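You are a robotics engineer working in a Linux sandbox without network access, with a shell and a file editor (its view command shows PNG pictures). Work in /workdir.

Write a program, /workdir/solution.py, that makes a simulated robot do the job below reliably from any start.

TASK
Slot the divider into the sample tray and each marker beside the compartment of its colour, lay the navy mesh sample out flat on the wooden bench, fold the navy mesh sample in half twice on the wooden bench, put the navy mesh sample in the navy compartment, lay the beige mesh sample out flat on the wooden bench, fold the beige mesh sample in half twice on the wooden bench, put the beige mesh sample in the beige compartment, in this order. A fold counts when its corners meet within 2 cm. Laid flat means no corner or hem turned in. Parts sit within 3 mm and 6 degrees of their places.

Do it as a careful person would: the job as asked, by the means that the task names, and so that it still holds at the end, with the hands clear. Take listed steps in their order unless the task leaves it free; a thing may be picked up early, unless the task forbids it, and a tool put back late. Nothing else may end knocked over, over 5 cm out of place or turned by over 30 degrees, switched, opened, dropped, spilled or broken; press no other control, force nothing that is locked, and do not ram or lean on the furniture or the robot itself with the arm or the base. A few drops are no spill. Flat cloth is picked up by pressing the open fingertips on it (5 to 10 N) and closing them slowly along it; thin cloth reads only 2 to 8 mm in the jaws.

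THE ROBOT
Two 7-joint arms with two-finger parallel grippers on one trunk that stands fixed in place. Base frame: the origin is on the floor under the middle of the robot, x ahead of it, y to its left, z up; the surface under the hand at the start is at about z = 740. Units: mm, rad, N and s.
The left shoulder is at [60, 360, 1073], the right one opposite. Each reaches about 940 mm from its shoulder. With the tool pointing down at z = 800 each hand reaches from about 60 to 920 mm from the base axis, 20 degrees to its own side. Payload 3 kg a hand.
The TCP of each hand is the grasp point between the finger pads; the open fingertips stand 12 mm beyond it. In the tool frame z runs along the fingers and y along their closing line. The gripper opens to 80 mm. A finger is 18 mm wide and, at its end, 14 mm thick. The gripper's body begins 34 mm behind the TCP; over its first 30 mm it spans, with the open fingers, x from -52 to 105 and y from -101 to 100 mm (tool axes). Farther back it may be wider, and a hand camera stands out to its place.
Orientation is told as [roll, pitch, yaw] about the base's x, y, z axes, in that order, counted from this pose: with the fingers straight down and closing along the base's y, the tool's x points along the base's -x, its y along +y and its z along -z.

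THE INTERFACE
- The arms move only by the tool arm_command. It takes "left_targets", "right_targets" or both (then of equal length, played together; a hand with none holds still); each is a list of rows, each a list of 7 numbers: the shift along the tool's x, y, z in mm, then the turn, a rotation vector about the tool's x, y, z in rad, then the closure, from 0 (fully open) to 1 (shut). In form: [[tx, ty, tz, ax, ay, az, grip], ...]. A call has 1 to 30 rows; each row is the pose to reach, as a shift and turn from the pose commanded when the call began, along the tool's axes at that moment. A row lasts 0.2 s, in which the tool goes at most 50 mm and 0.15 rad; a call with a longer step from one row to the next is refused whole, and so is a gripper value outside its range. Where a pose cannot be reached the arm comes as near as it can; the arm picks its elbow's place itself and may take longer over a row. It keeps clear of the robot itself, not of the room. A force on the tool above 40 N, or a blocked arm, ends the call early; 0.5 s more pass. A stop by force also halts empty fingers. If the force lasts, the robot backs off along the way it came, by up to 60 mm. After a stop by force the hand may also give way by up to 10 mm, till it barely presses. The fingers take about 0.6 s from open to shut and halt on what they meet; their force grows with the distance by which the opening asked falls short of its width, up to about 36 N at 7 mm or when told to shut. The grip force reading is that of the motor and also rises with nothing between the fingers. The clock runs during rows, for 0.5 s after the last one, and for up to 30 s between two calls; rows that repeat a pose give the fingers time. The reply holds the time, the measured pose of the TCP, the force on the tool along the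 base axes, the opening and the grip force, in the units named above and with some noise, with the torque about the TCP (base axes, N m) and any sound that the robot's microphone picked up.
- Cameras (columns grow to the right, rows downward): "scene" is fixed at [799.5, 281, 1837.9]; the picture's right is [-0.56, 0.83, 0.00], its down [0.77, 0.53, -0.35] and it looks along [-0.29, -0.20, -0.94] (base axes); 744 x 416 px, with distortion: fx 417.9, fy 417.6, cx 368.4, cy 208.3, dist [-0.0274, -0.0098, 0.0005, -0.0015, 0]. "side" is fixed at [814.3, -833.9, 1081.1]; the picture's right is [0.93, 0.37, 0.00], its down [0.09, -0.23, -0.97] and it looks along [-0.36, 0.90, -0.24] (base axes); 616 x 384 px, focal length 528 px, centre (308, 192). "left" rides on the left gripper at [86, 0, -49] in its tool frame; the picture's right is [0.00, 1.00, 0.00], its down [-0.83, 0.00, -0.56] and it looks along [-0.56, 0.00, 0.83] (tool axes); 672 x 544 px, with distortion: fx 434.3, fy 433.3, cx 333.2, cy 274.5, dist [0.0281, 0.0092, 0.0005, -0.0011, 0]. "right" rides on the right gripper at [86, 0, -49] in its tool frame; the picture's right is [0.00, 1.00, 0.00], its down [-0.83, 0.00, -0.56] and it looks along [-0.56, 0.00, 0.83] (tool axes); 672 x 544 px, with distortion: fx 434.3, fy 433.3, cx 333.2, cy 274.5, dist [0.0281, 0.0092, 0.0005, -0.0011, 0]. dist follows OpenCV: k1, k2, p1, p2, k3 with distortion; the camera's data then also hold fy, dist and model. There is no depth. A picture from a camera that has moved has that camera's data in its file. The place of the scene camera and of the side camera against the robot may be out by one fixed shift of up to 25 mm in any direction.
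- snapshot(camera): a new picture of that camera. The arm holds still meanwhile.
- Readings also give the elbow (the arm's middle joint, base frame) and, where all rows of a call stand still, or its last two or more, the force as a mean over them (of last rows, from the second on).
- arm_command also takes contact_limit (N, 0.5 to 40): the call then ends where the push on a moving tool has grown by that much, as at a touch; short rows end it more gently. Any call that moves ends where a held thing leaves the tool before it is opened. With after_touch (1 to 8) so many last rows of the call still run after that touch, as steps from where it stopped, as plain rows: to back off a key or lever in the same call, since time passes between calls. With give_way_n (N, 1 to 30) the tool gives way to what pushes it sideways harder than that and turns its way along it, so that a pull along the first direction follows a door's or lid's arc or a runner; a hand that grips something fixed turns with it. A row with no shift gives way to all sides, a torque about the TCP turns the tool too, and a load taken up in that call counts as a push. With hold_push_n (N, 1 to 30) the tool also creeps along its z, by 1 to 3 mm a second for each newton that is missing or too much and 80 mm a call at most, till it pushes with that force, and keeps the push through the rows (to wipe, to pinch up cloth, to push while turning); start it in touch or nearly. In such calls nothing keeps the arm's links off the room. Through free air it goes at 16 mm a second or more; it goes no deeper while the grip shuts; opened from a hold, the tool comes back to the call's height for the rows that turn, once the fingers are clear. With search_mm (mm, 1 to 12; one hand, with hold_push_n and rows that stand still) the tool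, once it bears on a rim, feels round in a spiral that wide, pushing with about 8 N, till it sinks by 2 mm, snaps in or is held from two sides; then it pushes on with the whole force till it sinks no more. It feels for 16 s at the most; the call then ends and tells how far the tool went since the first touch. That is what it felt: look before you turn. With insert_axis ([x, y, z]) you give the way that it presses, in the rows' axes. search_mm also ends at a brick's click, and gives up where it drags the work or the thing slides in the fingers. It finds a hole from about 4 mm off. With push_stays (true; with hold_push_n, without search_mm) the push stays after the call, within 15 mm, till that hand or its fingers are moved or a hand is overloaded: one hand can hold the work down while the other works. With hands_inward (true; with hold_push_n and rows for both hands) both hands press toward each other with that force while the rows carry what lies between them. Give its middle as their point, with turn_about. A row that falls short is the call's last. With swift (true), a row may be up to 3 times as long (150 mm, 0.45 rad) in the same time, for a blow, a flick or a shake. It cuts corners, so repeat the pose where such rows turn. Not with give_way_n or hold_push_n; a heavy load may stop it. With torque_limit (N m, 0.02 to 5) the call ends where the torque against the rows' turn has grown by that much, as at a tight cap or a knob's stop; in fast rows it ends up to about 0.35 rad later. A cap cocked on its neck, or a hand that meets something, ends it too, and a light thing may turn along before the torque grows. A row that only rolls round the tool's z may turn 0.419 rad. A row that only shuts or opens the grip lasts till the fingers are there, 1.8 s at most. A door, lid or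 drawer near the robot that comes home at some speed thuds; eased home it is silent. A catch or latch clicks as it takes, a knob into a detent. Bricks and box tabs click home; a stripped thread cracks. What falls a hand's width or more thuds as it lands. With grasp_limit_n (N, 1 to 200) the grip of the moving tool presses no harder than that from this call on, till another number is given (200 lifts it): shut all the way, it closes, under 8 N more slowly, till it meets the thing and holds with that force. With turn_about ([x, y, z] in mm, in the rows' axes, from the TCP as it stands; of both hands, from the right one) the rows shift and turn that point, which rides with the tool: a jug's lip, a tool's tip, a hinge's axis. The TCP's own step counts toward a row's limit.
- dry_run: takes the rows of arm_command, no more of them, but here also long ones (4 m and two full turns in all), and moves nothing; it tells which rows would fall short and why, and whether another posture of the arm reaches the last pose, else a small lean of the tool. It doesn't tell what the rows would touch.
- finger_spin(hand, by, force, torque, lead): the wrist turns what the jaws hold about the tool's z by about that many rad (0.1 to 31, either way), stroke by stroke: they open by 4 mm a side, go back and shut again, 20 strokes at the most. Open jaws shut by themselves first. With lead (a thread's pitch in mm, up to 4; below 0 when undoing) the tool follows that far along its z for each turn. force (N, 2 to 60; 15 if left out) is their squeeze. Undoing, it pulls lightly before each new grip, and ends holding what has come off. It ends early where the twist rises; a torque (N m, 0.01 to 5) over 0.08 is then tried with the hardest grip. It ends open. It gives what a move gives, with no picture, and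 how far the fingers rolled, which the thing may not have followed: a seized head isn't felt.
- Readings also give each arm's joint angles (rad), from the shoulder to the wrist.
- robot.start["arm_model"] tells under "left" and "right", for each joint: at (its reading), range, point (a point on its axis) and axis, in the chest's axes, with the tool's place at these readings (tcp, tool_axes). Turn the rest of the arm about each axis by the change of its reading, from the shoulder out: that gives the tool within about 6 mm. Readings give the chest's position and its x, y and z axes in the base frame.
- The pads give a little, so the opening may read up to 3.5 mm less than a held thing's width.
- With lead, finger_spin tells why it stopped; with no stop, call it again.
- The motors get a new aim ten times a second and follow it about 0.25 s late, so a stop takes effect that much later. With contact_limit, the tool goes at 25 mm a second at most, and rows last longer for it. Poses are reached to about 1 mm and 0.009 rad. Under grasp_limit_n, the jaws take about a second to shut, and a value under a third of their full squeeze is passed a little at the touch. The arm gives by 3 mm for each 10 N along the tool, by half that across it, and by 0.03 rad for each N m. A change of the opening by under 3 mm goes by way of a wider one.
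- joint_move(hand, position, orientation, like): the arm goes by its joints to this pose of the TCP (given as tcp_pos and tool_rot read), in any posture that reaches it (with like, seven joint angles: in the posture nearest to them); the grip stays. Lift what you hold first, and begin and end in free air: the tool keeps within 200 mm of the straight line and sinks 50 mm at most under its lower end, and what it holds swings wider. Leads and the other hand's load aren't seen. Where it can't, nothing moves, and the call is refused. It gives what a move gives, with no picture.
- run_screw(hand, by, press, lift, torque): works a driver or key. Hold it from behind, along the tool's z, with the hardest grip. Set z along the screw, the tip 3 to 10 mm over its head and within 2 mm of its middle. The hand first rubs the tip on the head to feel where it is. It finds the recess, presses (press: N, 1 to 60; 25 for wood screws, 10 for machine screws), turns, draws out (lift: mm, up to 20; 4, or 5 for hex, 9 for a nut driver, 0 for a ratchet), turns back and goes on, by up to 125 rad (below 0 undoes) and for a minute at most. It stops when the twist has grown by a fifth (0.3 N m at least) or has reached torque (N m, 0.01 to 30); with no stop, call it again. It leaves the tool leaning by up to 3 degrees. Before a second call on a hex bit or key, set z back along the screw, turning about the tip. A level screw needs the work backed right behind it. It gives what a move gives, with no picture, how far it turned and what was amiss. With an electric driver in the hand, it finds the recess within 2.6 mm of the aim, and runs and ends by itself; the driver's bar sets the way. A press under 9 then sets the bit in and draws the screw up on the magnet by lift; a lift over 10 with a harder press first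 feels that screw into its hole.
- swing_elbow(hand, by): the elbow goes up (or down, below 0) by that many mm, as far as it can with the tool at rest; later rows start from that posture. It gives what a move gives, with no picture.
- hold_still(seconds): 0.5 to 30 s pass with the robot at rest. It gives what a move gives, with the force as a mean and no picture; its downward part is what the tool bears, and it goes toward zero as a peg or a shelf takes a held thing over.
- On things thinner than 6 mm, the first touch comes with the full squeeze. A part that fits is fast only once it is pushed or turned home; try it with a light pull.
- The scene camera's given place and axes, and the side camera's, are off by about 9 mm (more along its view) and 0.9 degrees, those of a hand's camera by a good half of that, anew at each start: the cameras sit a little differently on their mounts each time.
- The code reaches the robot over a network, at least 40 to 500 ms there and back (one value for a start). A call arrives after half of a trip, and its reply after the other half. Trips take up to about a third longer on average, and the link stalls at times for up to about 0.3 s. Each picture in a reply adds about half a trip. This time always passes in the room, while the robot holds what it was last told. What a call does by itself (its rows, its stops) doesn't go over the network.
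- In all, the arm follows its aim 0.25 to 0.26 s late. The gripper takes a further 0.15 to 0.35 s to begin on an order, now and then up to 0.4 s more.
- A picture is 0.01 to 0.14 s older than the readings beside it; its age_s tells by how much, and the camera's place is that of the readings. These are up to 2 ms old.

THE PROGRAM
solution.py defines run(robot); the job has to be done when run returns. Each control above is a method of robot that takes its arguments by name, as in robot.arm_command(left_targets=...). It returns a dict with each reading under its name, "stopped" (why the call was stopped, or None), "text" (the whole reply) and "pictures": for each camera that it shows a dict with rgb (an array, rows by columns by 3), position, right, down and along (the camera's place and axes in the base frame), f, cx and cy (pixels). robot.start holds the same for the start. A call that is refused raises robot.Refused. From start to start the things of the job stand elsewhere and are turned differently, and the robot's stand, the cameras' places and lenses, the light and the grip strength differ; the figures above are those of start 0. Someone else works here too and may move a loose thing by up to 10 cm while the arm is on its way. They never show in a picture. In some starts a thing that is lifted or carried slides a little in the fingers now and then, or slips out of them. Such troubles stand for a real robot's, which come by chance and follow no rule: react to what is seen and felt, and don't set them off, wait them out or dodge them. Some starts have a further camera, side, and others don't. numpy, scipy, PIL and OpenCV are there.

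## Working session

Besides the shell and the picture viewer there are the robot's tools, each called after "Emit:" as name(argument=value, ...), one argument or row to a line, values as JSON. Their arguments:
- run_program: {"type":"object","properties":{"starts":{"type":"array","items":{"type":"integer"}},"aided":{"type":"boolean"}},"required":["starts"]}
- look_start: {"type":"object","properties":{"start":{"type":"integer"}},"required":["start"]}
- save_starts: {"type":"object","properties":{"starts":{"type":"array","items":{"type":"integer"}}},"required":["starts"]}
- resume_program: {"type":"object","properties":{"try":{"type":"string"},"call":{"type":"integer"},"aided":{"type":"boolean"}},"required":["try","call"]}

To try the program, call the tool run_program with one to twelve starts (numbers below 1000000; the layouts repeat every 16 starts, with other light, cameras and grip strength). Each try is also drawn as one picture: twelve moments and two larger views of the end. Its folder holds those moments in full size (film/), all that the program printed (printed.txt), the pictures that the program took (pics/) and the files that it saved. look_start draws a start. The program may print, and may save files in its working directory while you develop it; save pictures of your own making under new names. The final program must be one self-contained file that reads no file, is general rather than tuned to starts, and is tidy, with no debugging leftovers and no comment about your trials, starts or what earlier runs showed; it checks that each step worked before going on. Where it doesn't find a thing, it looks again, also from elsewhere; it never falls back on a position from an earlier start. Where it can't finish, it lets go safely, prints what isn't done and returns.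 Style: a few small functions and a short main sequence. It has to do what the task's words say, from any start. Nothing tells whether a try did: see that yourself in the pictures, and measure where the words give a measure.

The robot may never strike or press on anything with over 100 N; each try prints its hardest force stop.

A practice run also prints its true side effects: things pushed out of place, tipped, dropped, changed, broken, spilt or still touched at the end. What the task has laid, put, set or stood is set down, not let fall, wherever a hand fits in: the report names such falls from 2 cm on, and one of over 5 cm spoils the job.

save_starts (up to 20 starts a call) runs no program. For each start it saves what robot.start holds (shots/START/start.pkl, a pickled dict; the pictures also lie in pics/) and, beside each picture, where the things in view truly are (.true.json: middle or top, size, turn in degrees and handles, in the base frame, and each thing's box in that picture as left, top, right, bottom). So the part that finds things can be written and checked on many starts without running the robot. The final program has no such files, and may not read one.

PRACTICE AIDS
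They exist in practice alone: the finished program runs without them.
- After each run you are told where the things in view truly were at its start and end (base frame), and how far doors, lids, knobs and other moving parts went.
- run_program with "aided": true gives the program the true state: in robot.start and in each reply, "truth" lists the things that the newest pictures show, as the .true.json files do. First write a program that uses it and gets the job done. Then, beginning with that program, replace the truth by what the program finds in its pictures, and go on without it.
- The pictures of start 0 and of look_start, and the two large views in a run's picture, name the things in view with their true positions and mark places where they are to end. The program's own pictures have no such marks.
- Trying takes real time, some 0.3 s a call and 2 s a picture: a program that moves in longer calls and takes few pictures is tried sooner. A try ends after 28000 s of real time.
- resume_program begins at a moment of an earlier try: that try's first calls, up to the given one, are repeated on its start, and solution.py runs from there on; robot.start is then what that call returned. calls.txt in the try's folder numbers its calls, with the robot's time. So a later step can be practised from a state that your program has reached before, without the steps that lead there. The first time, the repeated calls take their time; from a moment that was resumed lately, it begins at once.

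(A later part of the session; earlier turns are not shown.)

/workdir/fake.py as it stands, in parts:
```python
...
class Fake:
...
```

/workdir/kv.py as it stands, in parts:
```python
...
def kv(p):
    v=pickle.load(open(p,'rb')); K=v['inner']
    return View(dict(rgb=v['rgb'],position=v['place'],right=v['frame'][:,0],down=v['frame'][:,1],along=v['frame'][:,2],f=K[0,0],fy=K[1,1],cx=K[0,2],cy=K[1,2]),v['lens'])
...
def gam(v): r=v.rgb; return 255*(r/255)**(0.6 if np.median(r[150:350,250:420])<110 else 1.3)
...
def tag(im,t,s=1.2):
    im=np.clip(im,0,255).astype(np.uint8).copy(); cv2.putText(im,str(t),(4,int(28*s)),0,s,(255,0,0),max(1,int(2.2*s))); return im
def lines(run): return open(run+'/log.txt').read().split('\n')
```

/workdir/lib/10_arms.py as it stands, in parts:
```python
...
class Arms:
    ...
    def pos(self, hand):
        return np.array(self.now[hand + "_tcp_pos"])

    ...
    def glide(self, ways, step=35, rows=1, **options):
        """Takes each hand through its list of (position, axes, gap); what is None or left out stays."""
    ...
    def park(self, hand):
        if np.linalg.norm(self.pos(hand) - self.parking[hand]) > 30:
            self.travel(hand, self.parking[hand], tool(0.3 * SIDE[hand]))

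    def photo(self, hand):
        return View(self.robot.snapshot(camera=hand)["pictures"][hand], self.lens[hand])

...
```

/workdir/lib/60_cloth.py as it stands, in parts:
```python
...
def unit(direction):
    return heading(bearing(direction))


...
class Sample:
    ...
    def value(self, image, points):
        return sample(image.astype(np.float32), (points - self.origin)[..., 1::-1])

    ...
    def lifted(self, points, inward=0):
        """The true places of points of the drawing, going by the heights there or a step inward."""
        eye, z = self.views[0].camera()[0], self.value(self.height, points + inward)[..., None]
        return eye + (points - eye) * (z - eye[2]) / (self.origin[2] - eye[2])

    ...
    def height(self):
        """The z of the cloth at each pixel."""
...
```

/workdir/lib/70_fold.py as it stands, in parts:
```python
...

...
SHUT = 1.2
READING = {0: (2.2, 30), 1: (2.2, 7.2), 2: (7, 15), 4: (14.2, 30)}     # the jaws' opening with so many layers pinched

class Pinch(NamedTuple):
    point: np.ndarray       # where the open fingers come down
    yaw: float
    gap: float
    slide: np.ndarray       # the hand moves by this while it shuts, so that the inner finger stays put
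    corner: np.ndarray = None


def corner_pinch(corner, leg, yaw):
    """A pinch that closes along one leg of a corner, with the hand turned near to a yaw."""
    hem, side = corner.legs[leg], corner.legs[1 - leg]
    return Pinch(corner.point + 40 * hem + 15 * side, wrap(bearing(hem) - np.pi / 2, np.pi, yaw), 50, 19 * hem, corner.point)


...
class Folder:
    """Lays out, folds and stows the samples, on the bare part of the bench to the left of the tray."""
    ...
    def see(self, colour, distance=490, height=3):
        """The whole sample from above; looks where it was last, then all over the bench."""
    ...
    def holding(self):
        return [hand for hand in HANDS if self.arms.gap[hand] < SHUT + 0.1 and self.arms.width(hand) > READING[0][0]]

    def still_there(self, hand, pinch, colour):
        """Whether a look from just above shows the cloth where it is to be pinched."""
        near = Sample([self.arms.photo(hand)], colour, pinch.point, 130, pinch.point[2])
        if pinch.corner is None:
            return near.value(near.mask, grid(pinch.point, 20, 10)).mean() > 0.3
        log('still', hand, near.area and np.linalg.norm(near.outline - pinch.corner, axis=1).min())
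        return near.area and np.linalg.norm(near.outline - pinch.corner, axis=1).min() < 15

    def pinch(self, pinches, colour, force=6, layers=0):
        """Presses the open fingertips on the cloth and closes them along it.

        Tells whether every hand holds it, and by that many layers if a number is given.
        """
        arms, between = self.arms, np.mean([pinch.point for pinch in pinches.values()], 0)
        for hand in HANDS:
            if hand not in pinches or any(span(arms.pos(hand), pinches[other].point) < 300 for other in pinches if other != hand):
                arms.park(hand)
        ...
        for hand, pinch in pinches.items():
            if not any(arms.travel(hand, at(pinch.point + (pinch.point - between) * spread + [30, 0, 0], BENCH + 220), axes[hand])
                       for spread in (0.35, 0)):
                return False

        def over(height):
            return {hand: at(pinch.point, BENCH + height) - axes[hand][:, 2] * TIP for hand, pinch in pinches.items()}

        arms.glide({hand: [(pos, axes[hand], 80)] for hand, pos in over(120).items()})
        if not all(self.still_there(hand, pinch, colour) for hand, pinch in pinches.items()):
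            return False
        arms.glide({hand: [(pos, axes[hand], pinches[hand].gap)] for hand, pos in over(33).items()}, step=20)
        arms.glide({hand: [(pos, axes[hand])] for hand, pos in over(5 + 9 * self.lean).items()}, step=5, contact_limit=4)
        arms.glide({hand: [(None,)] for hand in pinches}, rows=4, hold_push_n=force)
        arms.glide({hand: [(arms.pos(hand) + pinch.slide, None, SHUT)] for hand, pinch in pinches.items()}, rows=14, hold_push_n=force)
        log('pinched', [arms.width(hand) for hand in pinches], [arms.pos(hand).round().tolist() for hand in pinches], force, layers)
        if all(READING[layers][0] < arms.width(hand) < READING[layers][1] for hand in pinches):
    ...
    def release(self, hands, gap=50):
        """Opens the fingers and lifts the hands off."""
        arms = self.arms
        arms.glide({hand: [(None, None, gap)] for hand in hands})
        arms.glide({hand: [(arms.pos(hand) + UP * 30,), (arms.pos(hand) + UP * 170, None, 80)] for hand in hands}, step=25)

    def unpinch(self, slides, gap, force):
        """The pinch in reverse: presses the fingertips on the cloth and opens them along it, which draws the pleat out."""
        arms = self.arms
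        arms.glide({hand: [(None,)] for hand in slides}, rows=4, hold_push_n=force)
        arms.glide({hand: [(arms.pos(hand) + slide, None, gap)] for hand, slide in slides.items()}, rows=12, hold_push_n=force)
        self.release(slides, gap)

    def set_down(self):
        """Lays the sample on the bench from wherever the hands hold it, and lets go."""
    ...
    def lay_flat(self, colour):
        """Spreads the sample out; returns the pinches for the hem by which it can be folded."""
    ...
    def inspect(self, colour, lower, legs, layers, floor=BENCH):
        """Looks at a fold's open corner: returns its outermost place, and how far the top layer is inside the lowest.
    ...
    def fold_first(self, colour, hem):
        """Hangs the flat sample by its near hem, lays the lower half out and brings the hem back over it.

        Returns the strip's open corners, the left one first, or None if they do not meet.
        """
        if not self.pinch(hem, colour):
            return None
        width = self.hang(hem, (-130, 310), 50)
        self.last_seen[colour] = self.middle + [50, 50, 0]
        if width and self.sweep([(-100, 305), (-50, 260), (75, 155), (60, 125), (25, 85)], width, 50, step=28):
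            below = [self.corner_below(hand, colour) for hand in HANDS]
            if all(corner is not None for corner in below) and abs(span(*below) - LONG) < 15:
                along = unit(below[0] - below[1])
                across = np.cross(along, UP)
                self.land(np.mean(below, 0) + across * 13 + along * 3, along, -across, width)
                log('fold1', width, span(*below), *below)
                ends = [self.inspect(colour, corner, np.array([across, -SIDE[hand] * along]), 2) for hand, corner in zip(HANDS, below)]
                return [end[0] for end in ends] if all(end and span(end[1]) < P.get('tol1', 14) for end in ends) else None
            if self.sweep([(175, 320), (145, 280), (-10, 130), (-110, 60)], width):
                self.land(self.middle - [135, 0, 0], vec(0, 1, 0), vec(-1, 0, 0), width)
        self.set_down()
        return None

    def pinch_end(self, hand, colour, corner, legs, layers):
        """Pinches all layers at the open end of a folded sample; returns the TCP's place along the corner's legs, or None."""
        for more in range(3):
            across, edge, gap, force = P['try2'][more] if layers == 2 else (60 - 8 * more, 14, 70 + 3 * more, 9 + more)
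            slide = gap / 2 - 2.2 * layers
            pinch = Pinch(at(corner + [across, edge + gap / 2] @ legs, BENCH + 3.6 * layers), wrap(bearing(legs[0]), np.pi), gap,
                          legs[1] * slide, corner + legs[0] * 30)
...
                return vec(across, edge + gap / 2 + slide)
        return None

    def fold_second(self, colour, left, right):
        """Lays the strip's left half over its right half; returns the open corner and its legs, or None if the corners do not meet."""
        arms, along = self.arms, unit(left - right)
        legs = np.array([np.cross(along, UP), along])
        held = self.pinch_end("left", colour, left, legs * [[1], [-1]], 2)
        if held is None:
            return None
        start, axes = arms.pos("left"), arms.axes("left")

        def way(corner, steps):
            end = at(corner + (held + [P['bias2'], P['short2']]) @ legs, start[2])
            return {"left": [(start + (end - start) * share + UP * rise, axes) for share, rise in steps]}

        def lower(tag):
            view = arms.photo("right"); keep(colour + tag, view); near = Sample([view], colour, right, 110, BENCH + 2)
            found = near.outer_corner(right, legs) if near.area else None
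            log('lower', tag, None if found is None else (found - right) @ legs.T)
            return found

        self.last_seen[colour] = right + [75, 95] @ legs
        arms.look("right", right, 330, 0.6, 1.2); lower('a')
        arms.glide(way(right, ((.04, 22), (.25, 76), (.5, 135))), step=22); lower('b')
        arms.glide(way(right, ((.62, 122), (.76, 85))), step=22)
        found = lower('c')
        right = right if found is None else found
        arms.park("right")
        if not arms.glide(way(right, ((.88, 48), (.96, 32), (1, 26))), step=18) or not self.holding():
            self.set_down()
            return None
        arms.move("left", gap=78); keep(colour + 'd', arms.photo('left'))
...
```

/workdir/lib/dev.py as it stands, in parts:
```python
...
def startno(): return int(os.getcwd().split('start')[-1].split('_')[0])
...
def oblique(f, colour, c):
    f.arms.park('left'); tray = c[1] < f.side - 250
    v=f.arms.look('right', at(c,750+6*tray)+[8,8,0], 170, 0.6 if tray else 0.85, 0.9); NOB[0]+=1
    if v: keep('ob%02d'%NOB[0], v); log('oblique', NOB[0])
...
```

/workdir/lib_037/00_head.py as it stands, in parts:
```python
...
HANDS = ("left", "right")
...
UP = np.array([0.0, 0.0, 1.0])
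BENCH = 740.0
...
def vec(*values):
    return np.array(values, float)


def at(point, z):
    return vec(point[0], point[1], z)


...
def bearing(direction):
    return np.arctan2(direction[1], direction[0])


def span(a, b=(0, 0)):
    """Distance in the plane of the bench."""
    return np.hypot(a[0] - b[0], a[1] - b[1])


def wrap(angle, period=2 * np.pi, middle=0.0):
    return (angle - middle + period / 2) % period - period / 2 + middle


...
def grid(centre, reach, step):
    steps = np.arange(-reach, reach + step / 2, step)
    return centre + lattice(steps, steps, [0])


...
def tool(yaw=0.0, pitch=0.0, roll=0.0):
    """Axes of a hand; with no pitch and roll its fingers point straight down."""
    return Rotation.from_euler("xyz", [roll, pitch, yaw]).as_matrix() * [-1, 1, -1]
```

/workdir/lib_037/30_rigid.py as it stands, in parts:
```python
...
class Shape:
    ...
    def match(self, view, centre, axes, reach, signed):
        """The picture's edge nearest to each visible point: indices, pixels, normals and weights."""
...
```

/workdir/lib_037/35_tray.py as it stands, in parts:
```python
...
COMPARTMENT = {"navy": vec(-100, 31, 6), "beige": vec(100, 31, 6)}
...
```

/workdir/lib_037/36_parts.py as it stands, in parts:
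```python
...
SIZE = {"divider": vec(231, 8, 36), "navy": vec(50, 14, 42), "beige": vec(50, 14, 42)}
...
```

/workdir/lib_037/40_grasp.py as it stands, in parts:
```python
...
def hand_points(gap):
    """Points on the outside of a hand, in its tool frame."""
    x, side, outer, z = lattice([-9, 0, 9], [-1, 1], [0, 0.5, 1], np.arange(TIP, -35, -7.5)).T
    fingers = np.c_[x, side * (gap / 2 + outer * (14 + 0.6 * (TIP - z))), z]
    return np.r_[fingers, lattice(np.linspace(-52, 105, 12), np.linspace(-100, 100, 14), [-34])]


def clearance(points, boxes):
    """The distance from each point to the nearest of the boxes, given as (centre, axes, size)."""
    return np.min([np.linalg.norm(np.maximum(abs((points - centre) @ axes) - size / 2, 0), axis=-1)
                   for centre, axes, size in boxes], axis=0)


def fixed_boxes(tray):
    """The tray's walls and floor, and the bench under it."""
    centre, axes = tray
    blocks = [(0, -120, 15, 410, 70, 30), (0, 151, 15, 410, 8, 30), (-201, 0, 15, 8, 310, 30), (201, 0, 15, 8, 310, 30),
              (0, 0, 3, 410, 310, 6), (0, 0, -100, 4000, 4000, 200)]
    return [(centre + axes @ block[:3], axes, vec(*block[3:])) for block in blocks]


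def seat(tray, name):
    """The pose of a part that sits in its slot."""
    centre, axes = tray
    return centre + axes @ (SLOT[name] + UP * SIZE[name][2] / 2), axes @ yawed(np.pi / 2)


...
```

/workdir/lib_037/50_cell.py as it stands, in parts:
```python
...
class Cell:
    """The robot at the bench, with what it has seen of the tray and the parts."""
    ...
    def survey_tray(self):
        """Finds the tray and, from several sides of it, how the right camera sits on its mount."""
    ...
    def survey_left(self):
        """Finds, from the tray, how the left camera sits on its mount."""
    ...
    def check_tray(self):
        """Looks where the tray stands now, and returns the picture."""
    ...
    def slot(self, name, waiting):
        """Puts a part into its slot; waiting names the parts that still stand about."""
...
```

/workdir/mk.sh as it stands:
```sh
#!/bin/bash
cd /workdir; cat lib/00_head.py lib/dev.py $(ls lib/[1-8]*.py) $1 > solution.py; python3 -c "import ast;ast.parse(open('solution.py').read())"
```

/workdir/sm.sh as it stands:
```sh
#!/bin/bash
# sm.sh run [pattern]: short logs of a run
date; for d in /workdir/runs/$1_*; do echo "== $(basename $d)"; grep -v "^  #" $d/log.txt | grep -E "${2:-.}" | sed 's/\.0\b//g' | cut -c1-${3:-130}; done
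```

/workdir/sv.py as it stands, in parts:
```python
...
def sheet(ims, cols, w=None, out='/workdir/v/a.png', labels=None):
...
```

```bash
cd /workdir && python3 - <<'E'
s=open('lib/70_fold.py').read()
s=s.replace("P = dict(press=3, inward=12, try2=[(64, 6, 62, 9), (58, 6, 68, 9), (52, 8, 74, 10)], short2=12, bias2=1)",
"P = dict(press=3, inward=12, try2=[(64, 6, 62, 9), (58, 6, 68, 9), (52, 8, 72, 10)], try4=[(55, 14, 78, 12)] * 3, short2=12, bias2=1, open4=0)")
s=s.replace("4: (14.2, 30)}","4: (11, 30)}")
s=s.replace("    corner: np.ndarray = None\n","    edges: np.ndarray = None    # a point on each edge of the corner that it goes by\n")
s=s.replace("50, 19 * hem, corner.point)","50, 19 * hem,\n                 corner.point + 25 * corner.legs)")
old=s[s.index("        if pinch.corner is None:"):s.index("    def pinch(self, pinches")]
s=s.replace(old,'''        if pinch.edges is None or not near.area:
            return near.value(near.mask, grid(pinch.point, 20, 10)).mean() > 0.3
        off = [np.linalg.norm((near.outline - point)[:, :2], axis=1).min() for point in pinch.edges]
        log('still', hand, np.array(off))
        return max(off) < 14

''')
s=s.replace("""        arms.glide({hand: [(pos, axes[hand], 80)] for hand, pos in over(120).items()})""",
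"""        arms.glide({hand: [(pos - [20 * (layers > 1), 0, 0], axes[hand], 80)] for hand, pos in over(120).items()})""")
s=s[:s.index("    def pinch_end(self")]+'''    def pinch_end(self, hand, colour, corner, legs, layers):
        """Pinches all layers at the open end of a folded sample; returns the TCP's place along the corner's legs, or None."""
        for across, edge, gap, force in P['try%d' % layers]:
            slide = gap / 2 - 2.2 * layers
            pinch = Pinch(at(corner + [across, edge + gap / 2] @ legs, BENCH + 3.6 * layers), wrap(bearing(legs[0]), np.pi), gap,
                          legs[1] * slide, corner + 25 * legs)
            if self.pinch({hand: pinch}, colour, force, layers):
                return vec(across, edge + gap / 2 + slide)
            end = self.inspect(colour, corner, legs, layers)
            if not end or span(np.maximum(end[1], 0)) > P['tol%d' % (layers // 2)] or span(end[0], corner) > 25:
                break
            corner = end[0]
        return None

    def fold_second(self, colour, left, right):
        """Lays the strip's left half over its right half; returns the open corner and its legs, or None if the corners do not meet."""
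        arms, along = self.arms, unit(left - right)
        legs = np.array([np.cross(along, UP), along])
        held = self.pinch_end("left", colour, left, legs * [[1], [-1]], 2)
        if held is None:
            return None
        start, axes = arms.pos("left"), arms.axes("left")
        end = at(right + (held + [P['bias2'], P['short2']]) @ legs, start[2])
        self.last_seen[colour] = right + [75, 95] @ legs
        way = ((.04, 22), (.25, 76), (.5, 135), (.62, 122), (.76, 85), (.88, 48), (.96, 32), (1, 26))
        if not arms.glide({"left": [(start + (end - start) * share + UP * rise, axes) for share, rise in way]}, step=21) or not self.holding():
            self.set_down()
            return None
        self.release(["left"], 78)
        end = self.inspect(colour, right, legs, 4)
        log('fold2', end and (end[0] - right) @ legs.T)
        oblique(self, colour, right)
        return (end[0], legs) if end and span(end[1]) < P['tol2'] else None

    def stow(self, colour, corner, legs):
        """Takes the folded sample by its open end and lays it into its compartment; tells whether it lies there, still folded."""
        arms = self.arms
        self.cell.check_tray()
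        centre, frame = self.cell.tray
        home = frame.T[:2] * np.sign(frame[0, 0])
        held = self.pinch_end("right", colour, corner, legs, 4)
        if held is None:
            return False
        start, axes = arms.pos("right"), tool(bearing(home[0]))
        corner = centre + frame @ COMPARTMENT[colour] - [78, 90] @ home
        end = at(corner + held @ home, start[2] + 6)
        self.last_seen[colour] = corner + [75, 95] @ home
        way = [(start + legs[1] * along + UP * rise,) for along, rise in ((10, 40), (50, 140), (60, 210))]
        way += [(end + home[1] * along + UP * rise, axes) for along, rise in ((95, 210), (95, 128))]
        if not arms.glide({"right": way}, step=28) or not self.holding():
            self.set_down()
            return False
        keep(colour + 'hang', arms.photo("right"))
        arms.glide({"right": [(end + home[1] * along + UP * rise, axes) for along, rise in ((40, 62), (-6, 30), (2, 16), (0, 9))]}, step=14)
        gap = P['try4'][0][2] - P['open4']
        self.unpinch({"right": -home[1] * (gap / 2 - 9)}, gap, 4)
        sample = self.see(colour, 330, 20)
        inside = abs((sample.lifted(sample.outline[::10]) - centre) @ frame - COMPARTMENT[colour])[:, :2].max(0)
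        end = self.inspect(colour, corner, home, 4, BENCH + 6)
        log('stowed', inside, np.percentile(sample.height[sample.mask], [20, 50, 99]) - BENCH, end and (end[0] - corner) @ home.T)
        oblique(self, colour, corner)
        return bool(end) and span(np.maximum(end[1], 0)) < P['tol3'] and (inside < [100, 120]).all()
'''
s=s.replace("P.get('tol1', 14)","P['tol1']").replace("short2=12, bias2=1, open4=0)","short2=12, bias2=1, open4=0, tol1=14, tol2=16, tol3=18)")
open('lib/70_fold.py','w').write(s)
E
cat > exp/f2.py <<'E'
@guarded
def run(robot):
    global LIMIT; LIMIT = 3900
    k = startno()
    P.update(tol1=18, tol2=25, tol3=30, open4=[0, 0, 14][k % 3], try4=[[(55, 14, 78, 12), (42, 14, 74, 10), (60, 14, 78, 14), (48, 22, 78, 10)][k % 4]] * 3)
    log('P', P['try4'][0], P['open4'])
    c = Cell(robot); c.survey_tray(); c.survey_left()
    c.slot('divider', ['navy', 'beige']); c.slot('navy', ['beige']); c.slot('beige', [])
    log('RIGID', time.time() - robot.t0)
    f = Folder(c)
    for colour in ('navy', 'beige'):
        for attempt in range(5):
            hem = f.lay_flat(colour); log('FLAT', colour, time.time() - robot.t0)
            strip = f.fold_first(colour, hem); log('STRIP', bool(strip))
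            stack = strip and f.fold_second(colour, *strip); log('STACK', bool(stack))
            if stack and f.stow(colour, *stack):
                log('STOWED', colour, time.time() - robot.t0); break
    for h in HANDS: c.arms.park(h)
    log('DONE')
E
./mk.sh exp/f2.py
cat > t14.py <<'E'
exec(open('kv.py').read()); from fake import Fake
log=lambda *a:None
keep=lambda *a:None; oblique=lambda *a:None
for tx,ty,front in ((553,-350,268),(653,-350,368),(553,-550,268),(653,-550,368),(603,-450,318)):
  for colour in ('navy','beige'):
    r=Fake(globals(),3,8); c=Cell(r); c.tray=(vec(tx,ty,740),np.eye(3)); c.check_tray=lambda:None
    Folder.find_front=lambda s,b:front; f=Folder(c); f.still_there=lambda *a:True
    f.inspect=lambda colour,lower,*a:(lower,vec(0,0))
    left,right=f.middle+[-35,235,6],f.middle+[-35,-143,6]
    st=f.fold_second(colour,left,right); r.width=16
    f.see=lambda *a:1/0
    poses=[]; put=r.put
    def rec(h,p,A): poses.append((p,A)); put(h,p,A)
    r.put=rec
    try: f.stow(colour,*st)
    except ZeroDivisionError: pass
    boxes=fixed_boxes(c.tray)[:4]+[(*seat(c.tray,n),SIZE[n]) for n in SIZE]
    p,A=poses[-3]; p=at(p,768.5)
    print(tx,ty,colour,r.bad,p.round(),[round(clearance(p+hand_points(78)@A.T,[b]).min(),1) for b in boxes])
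E
python3 t14.py
```

```text
553 -350 navy [] [ 430. -356.  768.] [np.float64(15.6), np.float64(62.0), np.float64(32.5), np.float64(270.0), np.float64(70.1), np.float64(4.5), np.float64(164.1)]
553 -350 beige [] [ 630. -356.  768.] [np.float64(15.6), np.float64(62.0), np.float64(172.1), np.float64(75.4), np.float64(20.5), np.float64(65.2), np.float64(4.5)]
653 -350 navy [] [ 530. -356.  768.] [np.float64(15.6), np.float64(62.0), np.float64(32.5), np.float64(270.0), np.float64(70.1), np.float64(4.5), np.float64(164.1)]
653 -350 beige [] [ 730. -356.  768.] [np.float64(15.6), np.float64(62.0), np.float64(172.1), np.float64(75.4), np.float64(20.5), np.float64(65.2), np.float64(4.5)]
553 -550 navy [] [ 430. -556.  768.] [np.float64(15.6), np.float64(62.0), np.float64(32.5), np.float64(270.0), np.float64(70.1), np.float64(4.5), np.float64(164.1)]
553 -550 beige [] [ 630. -556.  768.] [np.float64(15.6), np.float64(62.0), np.float64(172.1), np.float64(75.4), np.float64(20.5), np.float64(65.2), np.float64(4.5)]
653 -550 navy [] [ 530. -556.  768.] [np.float64(15.6), np.float64(62.0), np.float64(32.5), np.float64(270.0), np.float64(70.1), np.float64(4.5), np.float64(164.1)]
653 -550 beige [] [ 730. -556.  768.] [np.float64(15.6), np.float64(62.0), np.float64(172.1), np.float64(75.4), np.float64(20.5), np.float64(65.2), np.float64(4.5)]
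603 -450 navy [] [ 480. -456.  768.] [np.float64(15.6), np.float64(62.0), np.float64(32.5), np.float64(270.0), np.float64(70.1), np.float64(4.5), np.float64(164.1)]
603 -450 beige [] [ 680. -456.  768.] [np.float64(15.6), np.float64(62.0), np.float64(172.1), np.float64(75.4), np.float64(20.5), np.float64(65.2), np.float64(4.5)]
```

Emit:
run_program(
  starts=[300,301,302,303,304,305,306,307,308,309,310,311],
)

```text
start 300: the program crashed; ended at 1686 s after 903 calls; force stops 0; side effects: sample beige is still touched; picture: runs/045_start300/film.png
truly, at the start (base frame, mm): tray divider middle [865.0, -23.0, 767.0], turned -94.0 degrees; navy marker middle [814.0, -89.0, 770.0], turned 162.0 degrees; beige marker middle [769.0, 72.0, 765.0], turned 142.0 degrees; navy mesh sample middle [506.0, 357.0, 756.0]; wooden bench top [773.0, -210.0, 740.0], turned -90.0 degrees; navy compartment top [553.0, -319.0, 746.0], turned -90.0 degrees; beige mesh sample middle [851.0, 387.0, 756.0]; beige compartment top [753.0, -319.0, 746.0], turned -90.0 degrees; sample tray middle [653.0, -350.0, 755.0], turned -90.0 degrees
truly, at the end (base frame, mm): tray divider middle [659.0, -321.0, 764.0], turned 89.0 degrees; navy marker middle [557.0, -470.0, 777.0], turned 89.0 degrees; beige marker middle [758.0, -474.0, 777.0], turned -91.0 degrees; navy mesh sample middle [556.0, 41.0, 742.0]; wooden bench top [773.0, -210.0, 740.0], turned -90.0 degrees; navy compartment top [560.0, -320.0, 746.0], turned -91.0 degrees; beige mesh sample middle [623.0, 75.0, 749.0]; beige compartment top [759.0, -322.0, 746.0], turned -91.0 degrees; sample tray middle [659.0, -352.0, 755.0], turned -91.0 degrees; divider rest middle [848.0, -21.0, 749.0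], turned -97.0 degrees
truly, parts that move: light switch rocker turns from -7 (shut) to 7 (open) degrees: 7 at the start, 7 to 7 on the way, 7 at the end
dev time limit

start 301: the program crashed; ended at 1736 s after 815 calls; force stops 0; side effects: none; picture: runs/045_start301/film.png
truly, at the start (base frame, mm): tray divider middle [820.0, -67.0, 767.0], turned -91.0 degrees; navy marker middle [730.0, -165.0, 768.0], turned 20.0 degrees; beige marker middle [656.0, 20.0, 761.0], turned 140.0 degrees; navy mesh sample middle [456.0, 307.0, 756.0]; wooden bench top [723.0, -260.0, 740.0], turned -90.0 degrees; navy compartment top [503.0, -369.0, 746.0], turned -90.0 degrees; beige mesh sample middle [774.0, 330.0, 756.0]; beige compartment top [703.0, -369.0, 746.0], turned -90.0 degrees; sample tray middle [603.0, -400.0, 755.0], turned -90.0 degrees; divider rest middle [790.0, -66.0, 749.0], turned -91.0 degrees
truly, at the end (base frame, mm): tray divider middle [600.0, -362.0, 764.0], turned -90.0 degrees; navy marker middle [499.0, -512.0, 777.0], turned -90.0 degrees; beige marker middle [699.0, -513.0, 777.0], turned -90.0 degrees; navy mesh sample middle [618.0, 5.0, 750.0]; wooden bench top [723.0, -260.0, 740.0], turned -90.0 degrees; navy compartment top [501.0, -361.0, 746.0], turned -90.0 degrees; beige mesh sample middle [774.0, 330.0, 756.0]; beige compartment top [701.0, -363.0, 746.0], turned -90.0 degrees; divider rest middle [790.0, -66.0, 749.0], turned -91.0 degrees; sample tray middle [600.0, -393.0, 755.0], turned -90.0 degrees
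dev time limit

start 302: the program crashed; ended at 1691 s after 851 calls; force stops 0; side effects: sample navy is still touched; picture: runs/045_start302/film.png
truly, at the start (base frame, mm): tray divider middle [813.0, -50.0, 767.0], turned -90.0 degrees; navy marker middle [682.0, -184.0, 761.0], turned 118.0 degrees; beige marker middle [674.0, -34.0, 761.0], turned -106.0 degrees; navy mesh sample middle [456.0, 306.0, 756.0]; wooden bench top [723.0, -260.0, 740.0], turned -90.0 degrees; navy compartment top [503.0, -369.0, 746.0], turned -90.0 degrees; beige mesh sample middle [767.0, 289.0, 756.0]; beige compartment top [703.0, -369.0, 746.0], turned -90.0 degrees; sample tray middle [603.0, -400.0, 755.0], turned -90.0 degrees; divider rest middle [783.0, -50.0, 749.0], turned -90.0 degrees
truly, at the end (base frame, mm): tray divider middle [584.0, -340.0, 764.0], turned -88.0 degrees; navy marker middle [489.0, -493.0, 777.0], turned 92.0 degrees; beige marker middle [689.0, -486.0, 777.0], turned -88.0 degrees; navy mesh sample middle [532.0, 60.0, 746.0]; wooden bench top [723.0, -260.0, 740.0], turned -90.0 degrees; navy compartment top [484.0, -343.0, 746.0], turned -88.0 degrees; beige mesh sample middle [756.0, 277.0, 755.0]; beige compartment top [684.0, -336.0, 746.0], turned -88.0 degrees; divider rest middle [783.0, -50.0, 749.0], turned -90.0 degrees; sample tray middle [585.0, -370.0, 755.0], turned -88.0 degrees
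dev time limit

start 303: the program crashed; ended at 2060 s after 1076 calls; force stops 0; side effects: sample navy is still touched; picture: runs/045_start303/film.png
truly, at the start (base frame, mm): tray divider middle [821.0, -84.0, 767.0], turned -101.0 degrees; navy marker middle [765.0, -92.0, 770.0], turned 102.0 degrees; beige marker middle [747.0, 95.0, 761.0], turned -148.0 degrees; navy mesh sample middle [456.0, 306.0, 756.0]; wooden bench top [723.0, -260.0, 740.0], turned -90.0 degrees; navy compartment top [503.0, -369.0, 746.0], turned -90.0 degrees; beige mesh sample middle [791.0, 328.0, 756.0]; beige compartment top [703.0, -369.0, 746.0], turned -90.0 degrees; sample tray middle [603.0, -400.0, 755.0], turned -90.0 degrees; divider rest middle [792.0, -78.0, 749.0], turned -101.0 degrees
truly, at the end (base frame, mm): tray divider middle [591.0, -364.0, 764.0], turned -90.0 degrees; navy marker middle [492.0, -515.0, 777.0], turned 90.0 degrees; beige marker middle [691.0, -514.0, 777.0], turned -90.0 degrees; navy mesh sample middle [478.0, -264.0, 854.0]; wooden bench top [723.0, -260.0, 740.0], turned -90.0 degrees; navy compartment top [491.0, -364.0, 746.0], turned -90.0 degrees; beige mesh sample middle [791.0, 328.0, 756.0]; beige compartment top [691.0, -363.0, 746.0], turned -90.0 degrees; sample tray middle [591.0, -395.0, 755.0], turned -90.0 degrees; divider rest middle [790.0, -77.0, 749.0], turned -101.0 degrees
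dev time limit

start 304: the program crashed; ended at 1788 s after 819 calls; force stops 0; side effects: sample navy is still touched; picture: runs/045_start304/film.png
truly, at the start (base frame, mm): tray divider middle [813.0, 50.0, 767.0], turned -90.0 degrees; navy marker middle [784.0, -104.0, 752.0], turned -119.0 degrees; beige marker middle [712.0, 119.0, 766.0], turned -161.0 degrees; navy mesh sample middle [456.0, 407.0, 756.0]; wooden bench top [723.0, -160.0, 740.0], turned -90.0 degrees; navy compartment top [503.0, -269.0, 746.0], turned -90.0 degrees; beige mesh sample middle [768.0, 385.0, 757.0]; beige compartment top [703.0, -269.0, 746.0], turned -90.0 degrees; sample tray middle [603.0, -300.0, 755.0], turned -90.0 degrees; divider rest middle [783.0, 50.0, 749.0], turned -90.0 degrees
truly, at the end (base frame, mm): tray divider middle [599.0, -249.0, 764.0], turned 89.0 degrees; navy marker middle [497.0, -399.0, 777.0], turned 89.0 degrees; beige marker middle [697.0, -401.0, 777.0], turned -91.0 degrees; navy mesh sample middle [611.0, 75.0, 753.0]; wooden bench top [723.0, -160.0, 740.0], turned -90.0 degrees; navy compartment top [499.0, -248.0, 746.0], turned -91.0 degrees; beige mesh sample middle [625.0, 229.0, 751.0]; beige compartment top [699.0, -250.0, 746.0], turned -91.0 degrees; divider rest middle [787.0, 51.0, 749.0], turned -92.0 degrees; sample tray middle [599.0, -280.0, 755.0], turned -91.0 degrees
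dev time limit

start 305: the program ran to its end; ended at 2046 s after 936 calls; force stops 0; side effects: none; picture: runs/045_start305/film.png
truly, at the start (base frame, mm): tray divider middle [813.0, -100.0, 767.0], turned -90.0 degrees; navy marker middle [663.0, -133.0, 761.0], turned 16.0 degrees; beige marker middle [677.0, 32.0, 761.0], turned -131.0 degrees; navy mesh sample middle [456.0, 257.0, 756.0]; wooden bench top [723.0, -310.0, 740.0], turned -90.0 degrees; navy compartment top [503.0, -419.0, 746.0], turned -90.0 degrees; beige mesh sample middle [781.0, 281.0, 756.0]; beige compartment top [703.0, -419.0, 746.0], turned -90.0 degrees; sample tray middle [603.0, -450.0, 755.0], turned -90.0 degrees; divider rest middle [783.0, -100.0, 749.0], turned -90.0 degrees
truly, at the end (base frame, mm): tray divider middle [593.0, -399.0, 764.0], turned -86.0 degrees; navy marker middle [663.0, -133.0, 761.0], turned 16.0 degrees; beige marker middle [677.0, 32.0, 761.0], turned -131.0 degrees; navy mesh sample middle [456.0, 257.0, 756.0]; wooden bench top [723.0, -310.0, 740.0], turned -90.0 degrees; navy compartment top [494.0, -407.0, 746.0], turned -86.0 degrees; beige mesh sample middle [781.0, 281.0, 756.0]; beige compartment top [693.0, -391.0, 746.0], turned -86.0 degrees; sample tray middle [596.0, -430.0, 755.0], turned -86.0 degrees

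start 306: the program crashed; ended at 1715 s after 920 calls; force stops 0; side effects: sample beige is still touched; picture: runs/045_start306/film.png
truly, at the start (base frame, mm): tray divider middle [770.0, 3.0, 767.0], turned -87.0 degrees; navy marker middle [647.0, -63.0, 761.0], turned 11.0 degrees; beige marker middle [587.0, 71.0, 761.0], turned -93.0 degrees; navy mesh sample middle [406.0, 356.0, 756.0]; wooden bench top [673.0, -210.0, 740.0], turned -90.0 degrees; navy compartment top [453.0, -319.0, 746.0], turned -90.0 degrees; beige mesh sample middle [731.0, 338.0, 757.0]; beige compartment top [653.0, -319.0, 746.0], turned -90.0 degrees; divider rest middle [740.0, 1.0, 749.0], turned -87.0 degrees; sample tray middle [553.0, -350.0, 755.0], turned -90.0 degrees
truly, at the end (base frame, mm): tray divider middle [547.0, -319.0, 764.0], turned -91.0 degrees; navy marker middle [446.0, -468.0, 777.0], turned -90.0 degrees; beige marker middle [646.0, -470.0, 777.0], turned -91.0 degrees; navy mesh sample middle [441.0, -305.0, 757.0]; wooden bench top [673.0, -210.0, 740.0], turned -90.0 degrees; navy compartment top [447.0, -318.0, 746.0], turned -90.0 degrees; beige mesh sample middle [493.0, 107.0, 747.0]; beige compartment top [647.0, -319.0, 746.0], turned -90.0 degrees; divider rest middle [740.0, 1.0, 749.0], turned -87.0 degrees; sample tray middle [547.0, -349.0, 755.0], turned -90.0 degrees
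truly, parts that move: light switch rocker turns from -7 (shut) to 7 (open) degrees: 7 at the start, 7 to 7 on the way, 7 at the end
dev time limit

start 307: the program crashed; ended at 1753 s after 958 calls; force stops 0; side effects: sample beige is still touched; picture: runs/045_start307/film.png
truly, at the start (base frame, mm): tray divider middle [763.0, -150.0, 767.0], turned -90.0 degrees; navy marker middle [633.0, -270.0, 761.0], turned 85.0 degrees; beige marker middle [690.0, -14.0, 767.0], turned -85.0 degrees; navy mesh sample middle [406.0, 207.0, 756.0]; wooden bench top [673.0, -360.0, 740.0], turned -90.0 degrees; navy compartment top [453.0, -469.0, 746.0], turned -90.0 degrees; beige mesh sample middle [732.0, 214.0, 756.0]; beige compartment top [653.0, -469.0, 746.0], turned -90.0 degrees; divider rest middle [733.0, -150.0, 749.0], turned -90.0 degrees; sample tray middle [553.0, -500.0, 755.0], turned -90.0 degrees; light switch rocker middle [1085.0, 250.0, 1143.0], turned to 7.0 degrees (shut -7.0, open 7.0)
truly, at the end (base frame, mm): tray divider middle [540.0, -457.0, 764.0], turned -89.0 degrees; navy marker middle [442.0, -609.0, 777.0], turned 91.0 degrees; beige marker middle [641.0, -606.0, 777.0], turned -89.0 degrees; navy mesh sample middle [429.0, -436.0, 760.0]; wooden bench top [673.0, -360.0, 740.0], turned -90.0 degrees; navy compartment top [440.0, -458.0, 746.0], turned -89.0 degrees; beige mesh sample middle [458.0, -68.0, 779.0]; beige compartment top [640.0, -455.0, 746.0], turned -89.0 degrees; divider rest middle [733.0, -150.0, 749.0], turned -90.0 degrees; sample tray middle [540.0, -488.0, 755.0], turned -89.0 degrees
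truly, parts that move: light switch rocker turns from -7 (shut) to 7 (open) degrees: 7 at the start, 7 to 7 on the way, 7 at the end
dev time limit

start 308: the program crashed; ended at 1630 s after 896 calls; force stops 0; side effects: sample beige is still touched; picture: runs/045_start308/film.png
truly, at the start (base frame, mm): tray divider middle [813.0, 0.0, 767.0], turned -90.0 degrees; navy marker middle [742.0, -107.0, 770.0], turned -40.0 degrees; beige marker middle [674.0, 43.0, 761.0], turned 44.0 degrees; navy mesh sample middle [456.0, 357.0, 756.0]; wooden bench top [723.0, -210.0, 740.0], turned -90.0 degrees; navy compartment top [503.0, -319.0, 746.0], turned -90.0 degrees; beige mesh sample middle [779.0, 360.0, 756.0]; beige compartment top [703.0, -319.0, 746.0], turned -90.0 degrees; sample tray middle [603.0, -350.0, 755.0], turned -90.0 degrees; divider rest middle [783.0, 0.0, 749.0], turned -90.0 degrees
truly, at the end (base frame, mm): tray divider middle [592.0, -308.0, 764.0], turned 90.0 degrees; navy marker middle [493.0, -459.0, 777.0], turned -89.0 degrees; beige marker middle [693.0, -458.0, 777.0], turned 90.0 degrees; navy mesh sample middle [485.0, -289.0, 757.0]; wooden bench top [723.0, -210.0, 740.0], turned -90.0 degrees; navy compartment top [492.0, -309.0, 746.0], turned -90.0 degrees; beige mesh sample middle [534.0, -87.0, 835.0]; beige compartment top [692.0, -308.0, 746.0], turned -90.0 degrees; divider rest middle [784.0, 0.0, 749.0], turned -90.0 degrees
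truly, parts that move: light switch rocker turns from -7 (shut) to 7 (open) degrees: 7 at the start, 7 to 7 on the way, 7 at the end
dev time limit

start 309: the program crashed; ended at 1672 s after 831 calls; force stops 0; side effects: sample navy is still touched; picture: runs/045_start309/film.png
truly, at the start (base frame, mm): tray divider middle [758.0, -1.0, 767.0], turned -94.0 degrees; navy marker middle [673.0, -81.0, 770.0], turned -8.0 degrees; beige marker middle [709.0, 123.0, 770.0], turned -82.0 degrees; navy mesh sample middle [406.0, 357.0, 756.0]; wooden bench top [673.0, -210.0, 740.0], turned -90.0 degrees; navy compartment top [453.0, -319.0, 746.0], turned -90.0 degrees; beige mesh sample middle [724.0, 351.0, 756.0]; beige compartment top [653.0, -319.0, 746.0], turned -90.0 degrees; sample tray middle [553.0, -350.0, 755.0], turned -90.0 degrees; divider rest middle [728.0, 1.0, 749.0], turned -94.0 degrees
truly, at the end (base frame, mm): tray divider middle [549.0, -311.0, 764.0], turned 90.0 degrees; navy marker middle [448.0, -461.0, 777.0], turned -90.0 degrees; beige marker middle [649.0, -462.0, 777.0], turned -90.0 degrees; navy mesh sample middle [437.0, -289.0, 760.0]; wooden bench top [673.0, -210.0, 740.0], turned -90.0 degrees; navy compartment top [449.0, -310.0, 746.0], turned -90.0 degrees; beige mesh sample middle [722.0, 348.0, 755.0]; beige compartment top [649.0, -311.0, 746.0], turned -90.0 degrees; sample tray middle [549.0, -342.0, 755.0], turned -90.0 degrees
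truly, parts that move: light switch rocker turns from -7 (shut) to 7 (open) degrees: 7 at the start, 7 to 7 on the way, 7 at the end
dev time limit

start 310: the program crashed; ended at 1740 s after 897 calls; force stops 0; side effects: sample beige is still touched; picture: runs/045_start310/film.png
truly, at the start (base frame, mm): tray divider middle [763.0, -200.0, 767.0], turned -90.0 degrees; navy marker middle [624.0, -290.0, 761.0], turned 51.0 degrees; beige marker middle [718.0, -128.0, 770.0], turned 152.0 degrees; navy mesh sample middle [406.0, 156.0, 756.0]; wooden bench top [673.0, -410.0, 740.0], turned -90.0 degrees; navy compartment top [453.0, -519.0, 746.0], turned -90.0 degrees; beige mesh sample middle [755.0, 159.0, 756.0]; beige compartment top [653.0, -519.0, 746.0], turned -90.0 degrees; sample tray middle [553.0, -550.0, 755.0], turned -90.0 degrees; divider rest middle [733.0, -200.0, 749.0], turned -90.0 degrees
truly, at the end (base frame, mm): tray divider middle [549.0, -515.0, 764.0], turned 90.0 degrees; navy marker middle [449.0, -666.0, 777.0], turned -90.0 degrees; beige marker middle [649.0, -665.0, 777.0], turned 90.0 degrees; navy mesh sample middle [445.0, -496.0, 757.0]; wooden bench top [673.0, -410.0, 740.0], turned -90.0 degrees; navy compartment top [449.0, -515.0, 746.0], turned -90.0 degrees; beige mesh sample middle [427.0, -213.0, 755.0]; beige compartment top [649.0, -514.0, 746.0], turned -90.0 degrees; divider rest middle [733.0, -200.0, 749.0], turned -90.0 degrees; sample tray middle [549.0, -546.0, 755.0], turned -90.0 degrees
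dev time limit

start 311: the program crashed; ended at 1748 s after 866 calls; force stops 0; side effects: none; picture: runs/045_start311/film.png
truly, at the start (base frame, mm): tray divider middle [813.0, -50.0, 767.0], turned -90.0 degrees; navy marker middle [665.0, -66.0, 761.0], turned -81.0 degrees; beige marker middle [718.0, 60.0, 767.0], turned 13.0 degrees; navy mesh sample middle [456.0, 306.0, 756.0]; wooden bench top [723.0, -260.0, 740.0], turned -90.0 degrees; navy compartment top [503.0, -369.0, 746.0], turned -90.0 degrees; beige mesh sample middle [761.0, 333.0, 756.0]; beige compartment top [703.0, -369.0, 746.0], turned -90.0 degrees; sample tray middle [603.0, -400.0, 755.0], turned -90.0 degrees; divider rest middle [783.0, -50.0, 749.0], turned -90.0 degrees
truly, at the end (base frame, mm): tray divider middle [595.0, -344.0, 764.0], turned -87.0 degrees; navy marker middle [502.0, -499.0, 777.0], turned -87.0 degrees; beige marker middle [702.0, -490.0, 777.0], turned 93.0 degrees; navy mesh sample middle [520.0, -6.0, 753.0]; wooden bench top [723.0, -260.0, 740.0], turned -90.0 degrees; navy compartment top [495.0, -348.0, 746.0], turned -87.0 degrees; beige mesh sample middle [761.0, 332.0, 755.0]; beige compartment top [695.0, -339.0, 746.0], turned -87.0 degrees
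dev time limit
```

```bash
cd /workdir; ./sm.sh 045 "^(P |RIGID|FLAT|STRIP|STACK|STOWED|TROUBLE|CRASH|DONE|inspect|stowed|fold2|pinched.* [24]$)" 110 | sed 's/\[\[.*\]\]//; s/inspect/i/; s/beyond/b/; s/hump/h/' | paste -sd'|' | sed 's/== /\n== /g'
```

```text
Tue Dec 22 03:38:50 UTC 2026|
== 045_start300|P (55, 14, 78, 12) 0|RIGID 433.439|FLAT navy 701.71|STRIP False|STACK False|FLAT navy 1024.39|i 2 s07 b [3, 26] exp [3, 37] h 20 z 25 7|i 2 s08 b [7, -2] exp [5, -15] h 12 z 5 8|STRIP False|STACK False|FLAT navy 1614.016|i 2 s14 b [13, 0] exp [0, 6] h 6 z 6 5|i 2 s15 b [2, 13] exp [-4, -8] h 2 z 8 7|STRIP True|pinched [11.2]  9 2|i 4 s16 b [5, 23] exp [4, 14] h 6 z 15 15|fold2 [-0.3, -8.51]|STACK True|pinched [12.3]  12 4|i 4 s18 b [1, 1] exp [-4, 29] h 30 z 44 16|stowed [83.26, 110.19] [22.83, 34.06, 50.09] None|FLAT navy 2907.848|i 2 s26 b [2, 33] exp [-1, 31] h 27 z 28 6|i 2 s27 b [-5, 40] exp [-6, 41] h 18 z 26 8|STRIP False|STACK False|FLAT navy 3579.851|STRIP False|STACK False|
== 045_start301|P (42, 14, 74, 10) 0|RIGID 894.593|
== 045_start302|P (60, 14, 78, 14) 14|RIGID 950.997|FLAT navy 2234.942|i 2 s11 b [2, 3] exp [-1, -10] h 3 z 7 8|i 2 s12 b [2, -1] exp [3, 2] h 19 z 3 7|STRIP False|STACK False|
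== 045_start303|P (48, 22, 78, 10) 0|RIGID 2143.702|FLAT navy 2481.427|i 2 s04 b [2, 5] exp [4, 8] h 13 z 8 6|i 2 s05 b [1, 1] exp [1, -1] h 20 z 6 9|STRIP False|STACK False|FLAT navy 3518.556|i 2 s14 b [2, 2] exp [1, 8] h 5 z 8 7|i 2 s15 b [2, 13] exp [3, 6] h 12 z 14 7|STRIP True|pinched [10.8]  9 2|i 4 s16 b [6, 8] exp [4, 3] h 13 z 25 13|fold2 [-2.09, -5.01]|STACK True|pinched [17.3]  10 4|
== 045_start304|P (55, 14, 78, 12) 0|RIGID 1153.834|FLAT navy 1439.046|i 2 s04 b [4, 2] exp [3, -3] h 4 z 7 6|i 2 s05 b [3, 27] exp [4, 31] h 23 z 25 6|STRIP False|STACK False|FLAT navy 1919.862|i 2 s09 b [4, 2] exp [1, -4] h 3 z 7 7|i 2 s10 b [2, 7] exp [-5, 5] h 7 z 8 6|STRIP True|pinched [8.4]  9 2|i 4 s11 b [10, 26] exp [8, 12] h 7 z 13 12|fold2 [-1.62, -14.02]|STACK False|
== 045_start305|P (42, 14, 74, 10) 14|TROUBLE the divider would not go into its slot|
== 045_start306|P (60, 14, 78, 14) 0|RIGID 945.821|FLAT navy 1656.86|i 2 s08 b [4, 3] exp [-3, -4] h 7 z 8 7|i 2 s09 b [3, 8] exp [-1, 8] h 7 z 7 8|STRIP True|pinched [9.6]  9 2|i 4 s10 b [-0, 18] exp [-4, 12] h 3 z 17 15|fold2 [-3.69, -5.55]|STACK True|pinched [14.6]  14 4|i 4 s12 b [4, 0] exp [6, 2] h 5 z 10 15|stowed [84.48, 108.82] [20.48, 27.72, 42.57] [2.11, 1.22]|STOWED navy 2142.923|FLAT beige 3446.285|i 2 s24 b [3, 2] exp [-1, -7] h 5 z 8 7|i none None [428.2, -81.84, 747.2]|STRIP False|STACK False|
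== 045_start307|P (48, 22, 78, 10) 0|RIGID 615.742|FLAT navy 949.604|i 2 s04 b [4, 6] exp [5, -2] h 4 z 7 7|i 2 s05 b [2, 30] exp [-3, 35] h 20 z 24 6|STRIP False|STACK False|FLAT navy 1317.958|i 2 s09 b [4, 5] exp [1, 6] h 4 z 8 7|i 2 s10 b [2, 1] exp [-1, -5] h 5 z 8 5|STRIP True|pinched [11.5]  9 2|i 4 s11 b [0, 21] exp [-4, 18] h 4 z 16 13|fold2 [-4.38, -3.47]|STACK True|pinched [16.4]  10 4|i 4 s13 b [-0, 15] exp [5, 26] h 8 z 15 21|stowed [87.81, 115.19] [24.73, 32.46, 42.34] [4.79, 10.62]|STOWED navy 1785.337|FLAT beige 2145.883|i 2 s20 b [1, 6] exp [-11, 10] h 10 z 14 7|i 2 s21 b [4, 13] exp [-9, 11] h 3 z 7 8|STRIP True|pinched [11.3]  9 2|i 4 s22 b [45, 10] exp [44, 14] h 28 z 11 11|fold2 None|STACK False|
== 045_start308|P (55, 14, 78, 12) 14|RIGID 528.636|FLAT navy 860.443|i 2 s04 b [3, 3] exp [2, -6] h 3 z 7 7|i 2 s05 b [4, 2] exp [2, 3] h 14 z 4 7|STRIP False|STACK False|FLAT navy 2057.093|i 2 s15 b [2, 5] exp [2, 0] h 4 z 8 8|i 2 s16 b [2, 13] exp [-9, 14] h 10 z 6 9|STRIP True|pinched [12]  9 2|i 4 s17 b [0, 23] exp [-4, 18] h 9 z 21 14|fold2 [-4.01, -4.73]|STACK True|pinched [19.6]  12 4|i 4 s19 b [-7, 14] exp [-4, 25] h 10 z 20 15|stowed [84.58, 115.32] [21.76, 30.39, 44.04] [3.26, 10.75]|STOWED navy 2509.559|
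== 045_start309|P (42, 14, 74, 10) 0|RIGID 479.859|FLAT navy 839.373|i 2 s04 b [3, 7] exp [-5, 1] h 13 z 10 7|i 2 s05 b [-6, 38] exp [-3, 43] h 23 z 25 8|STRIP False|STACK False|FLAT navy 3441.887|i 2 s27 b [0, 5] exp [-1, 4] h 6 z 8 7|i 2 s28 b [1, 5] exp [-3, 1] h 3 z 10 8|STRIP True|pinched [8.5]  9 2|i 4 s29 b [5, 12] exp [3, -0] h 1 z 12 12|fold2 [-1.83, -12.12]|STACK True|pinched [13.5]  10 4|
== 045_start310|P (60, 14, 78, 14) 0|RIGID 734.673|FLAT navy 1607.871|i 2 s10 b [-5, -1] exp [-5, -2] h 18 z 2 5|i 2 s11 b [2, 9] exp [-2, 6] h 11 z 8 8|STRIP False|STACK False|FLAT navy 2100.599|STRIP False|STACK False|FLAT navy 2295.716|STRIP False|STACK False|FLAT navy 2499.646|i 2 s19 b [3, 3] exp [-1, -1] h 3 z 8 8|i 2 s20 b [2, 7] exp [-3, 7] h 8 z 8 7|STRIP True|pinched [8.4]  9 2|i 4 s21 b [3, 21] exp [-1, 12] h 3 z 15 15|fold2 [-3.49, -9.07]|STACK True|pinched [14.6]  14 4|i 4 s23 b [4, 15] exp [3, 28] h 8 z 18 16|stowed [78.9, 112.3] [21.6, 29.03, 43.53] [-0.49, 12.7]|STOWED navy 2963.011|
== 045_start311|P (48, 22, 78, 10) 14|RIGID 1036.374|FLAT navy 2181.26|i 2 s11 b [3, 2] exp [1, -8] h 4 z 8 8|i 2 s12 b [-10, 34] exp [-7, 41] h 21 z 24 7|STRIP False|STACK False
```

```bash
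cd /workdir && cat > ci.py <<'E'
# ci.py RUN regex cols w : raw close-ups of inspect scans
exec(open('kv.py').read()); import sys
ims=[]
for r in sorted(glob.glob(f'runs/{sys.argv[1]}_*')):
    for l in lines(r):
        if re.match(sys.argv[2],l):
            n=re.search(r's\d\d',l).group(); v=kv(f'{r}/{n}_0.pkl')
            b=re.search(r'beyond (\[.*?\])',l).group(1).replace('.0','').replace(' ','')
            ims.append(tag(cv2.resize(gam(v)[90:370,170:500],(330,280)),r[-3:]+n+b,0.8))
sheet(ims,int(sys.argv[3]),w=int(sys.argv[4])); print(len(ims))
E
python3 ci.py 045 "inspect 2" 8 240
```

```text
39
```

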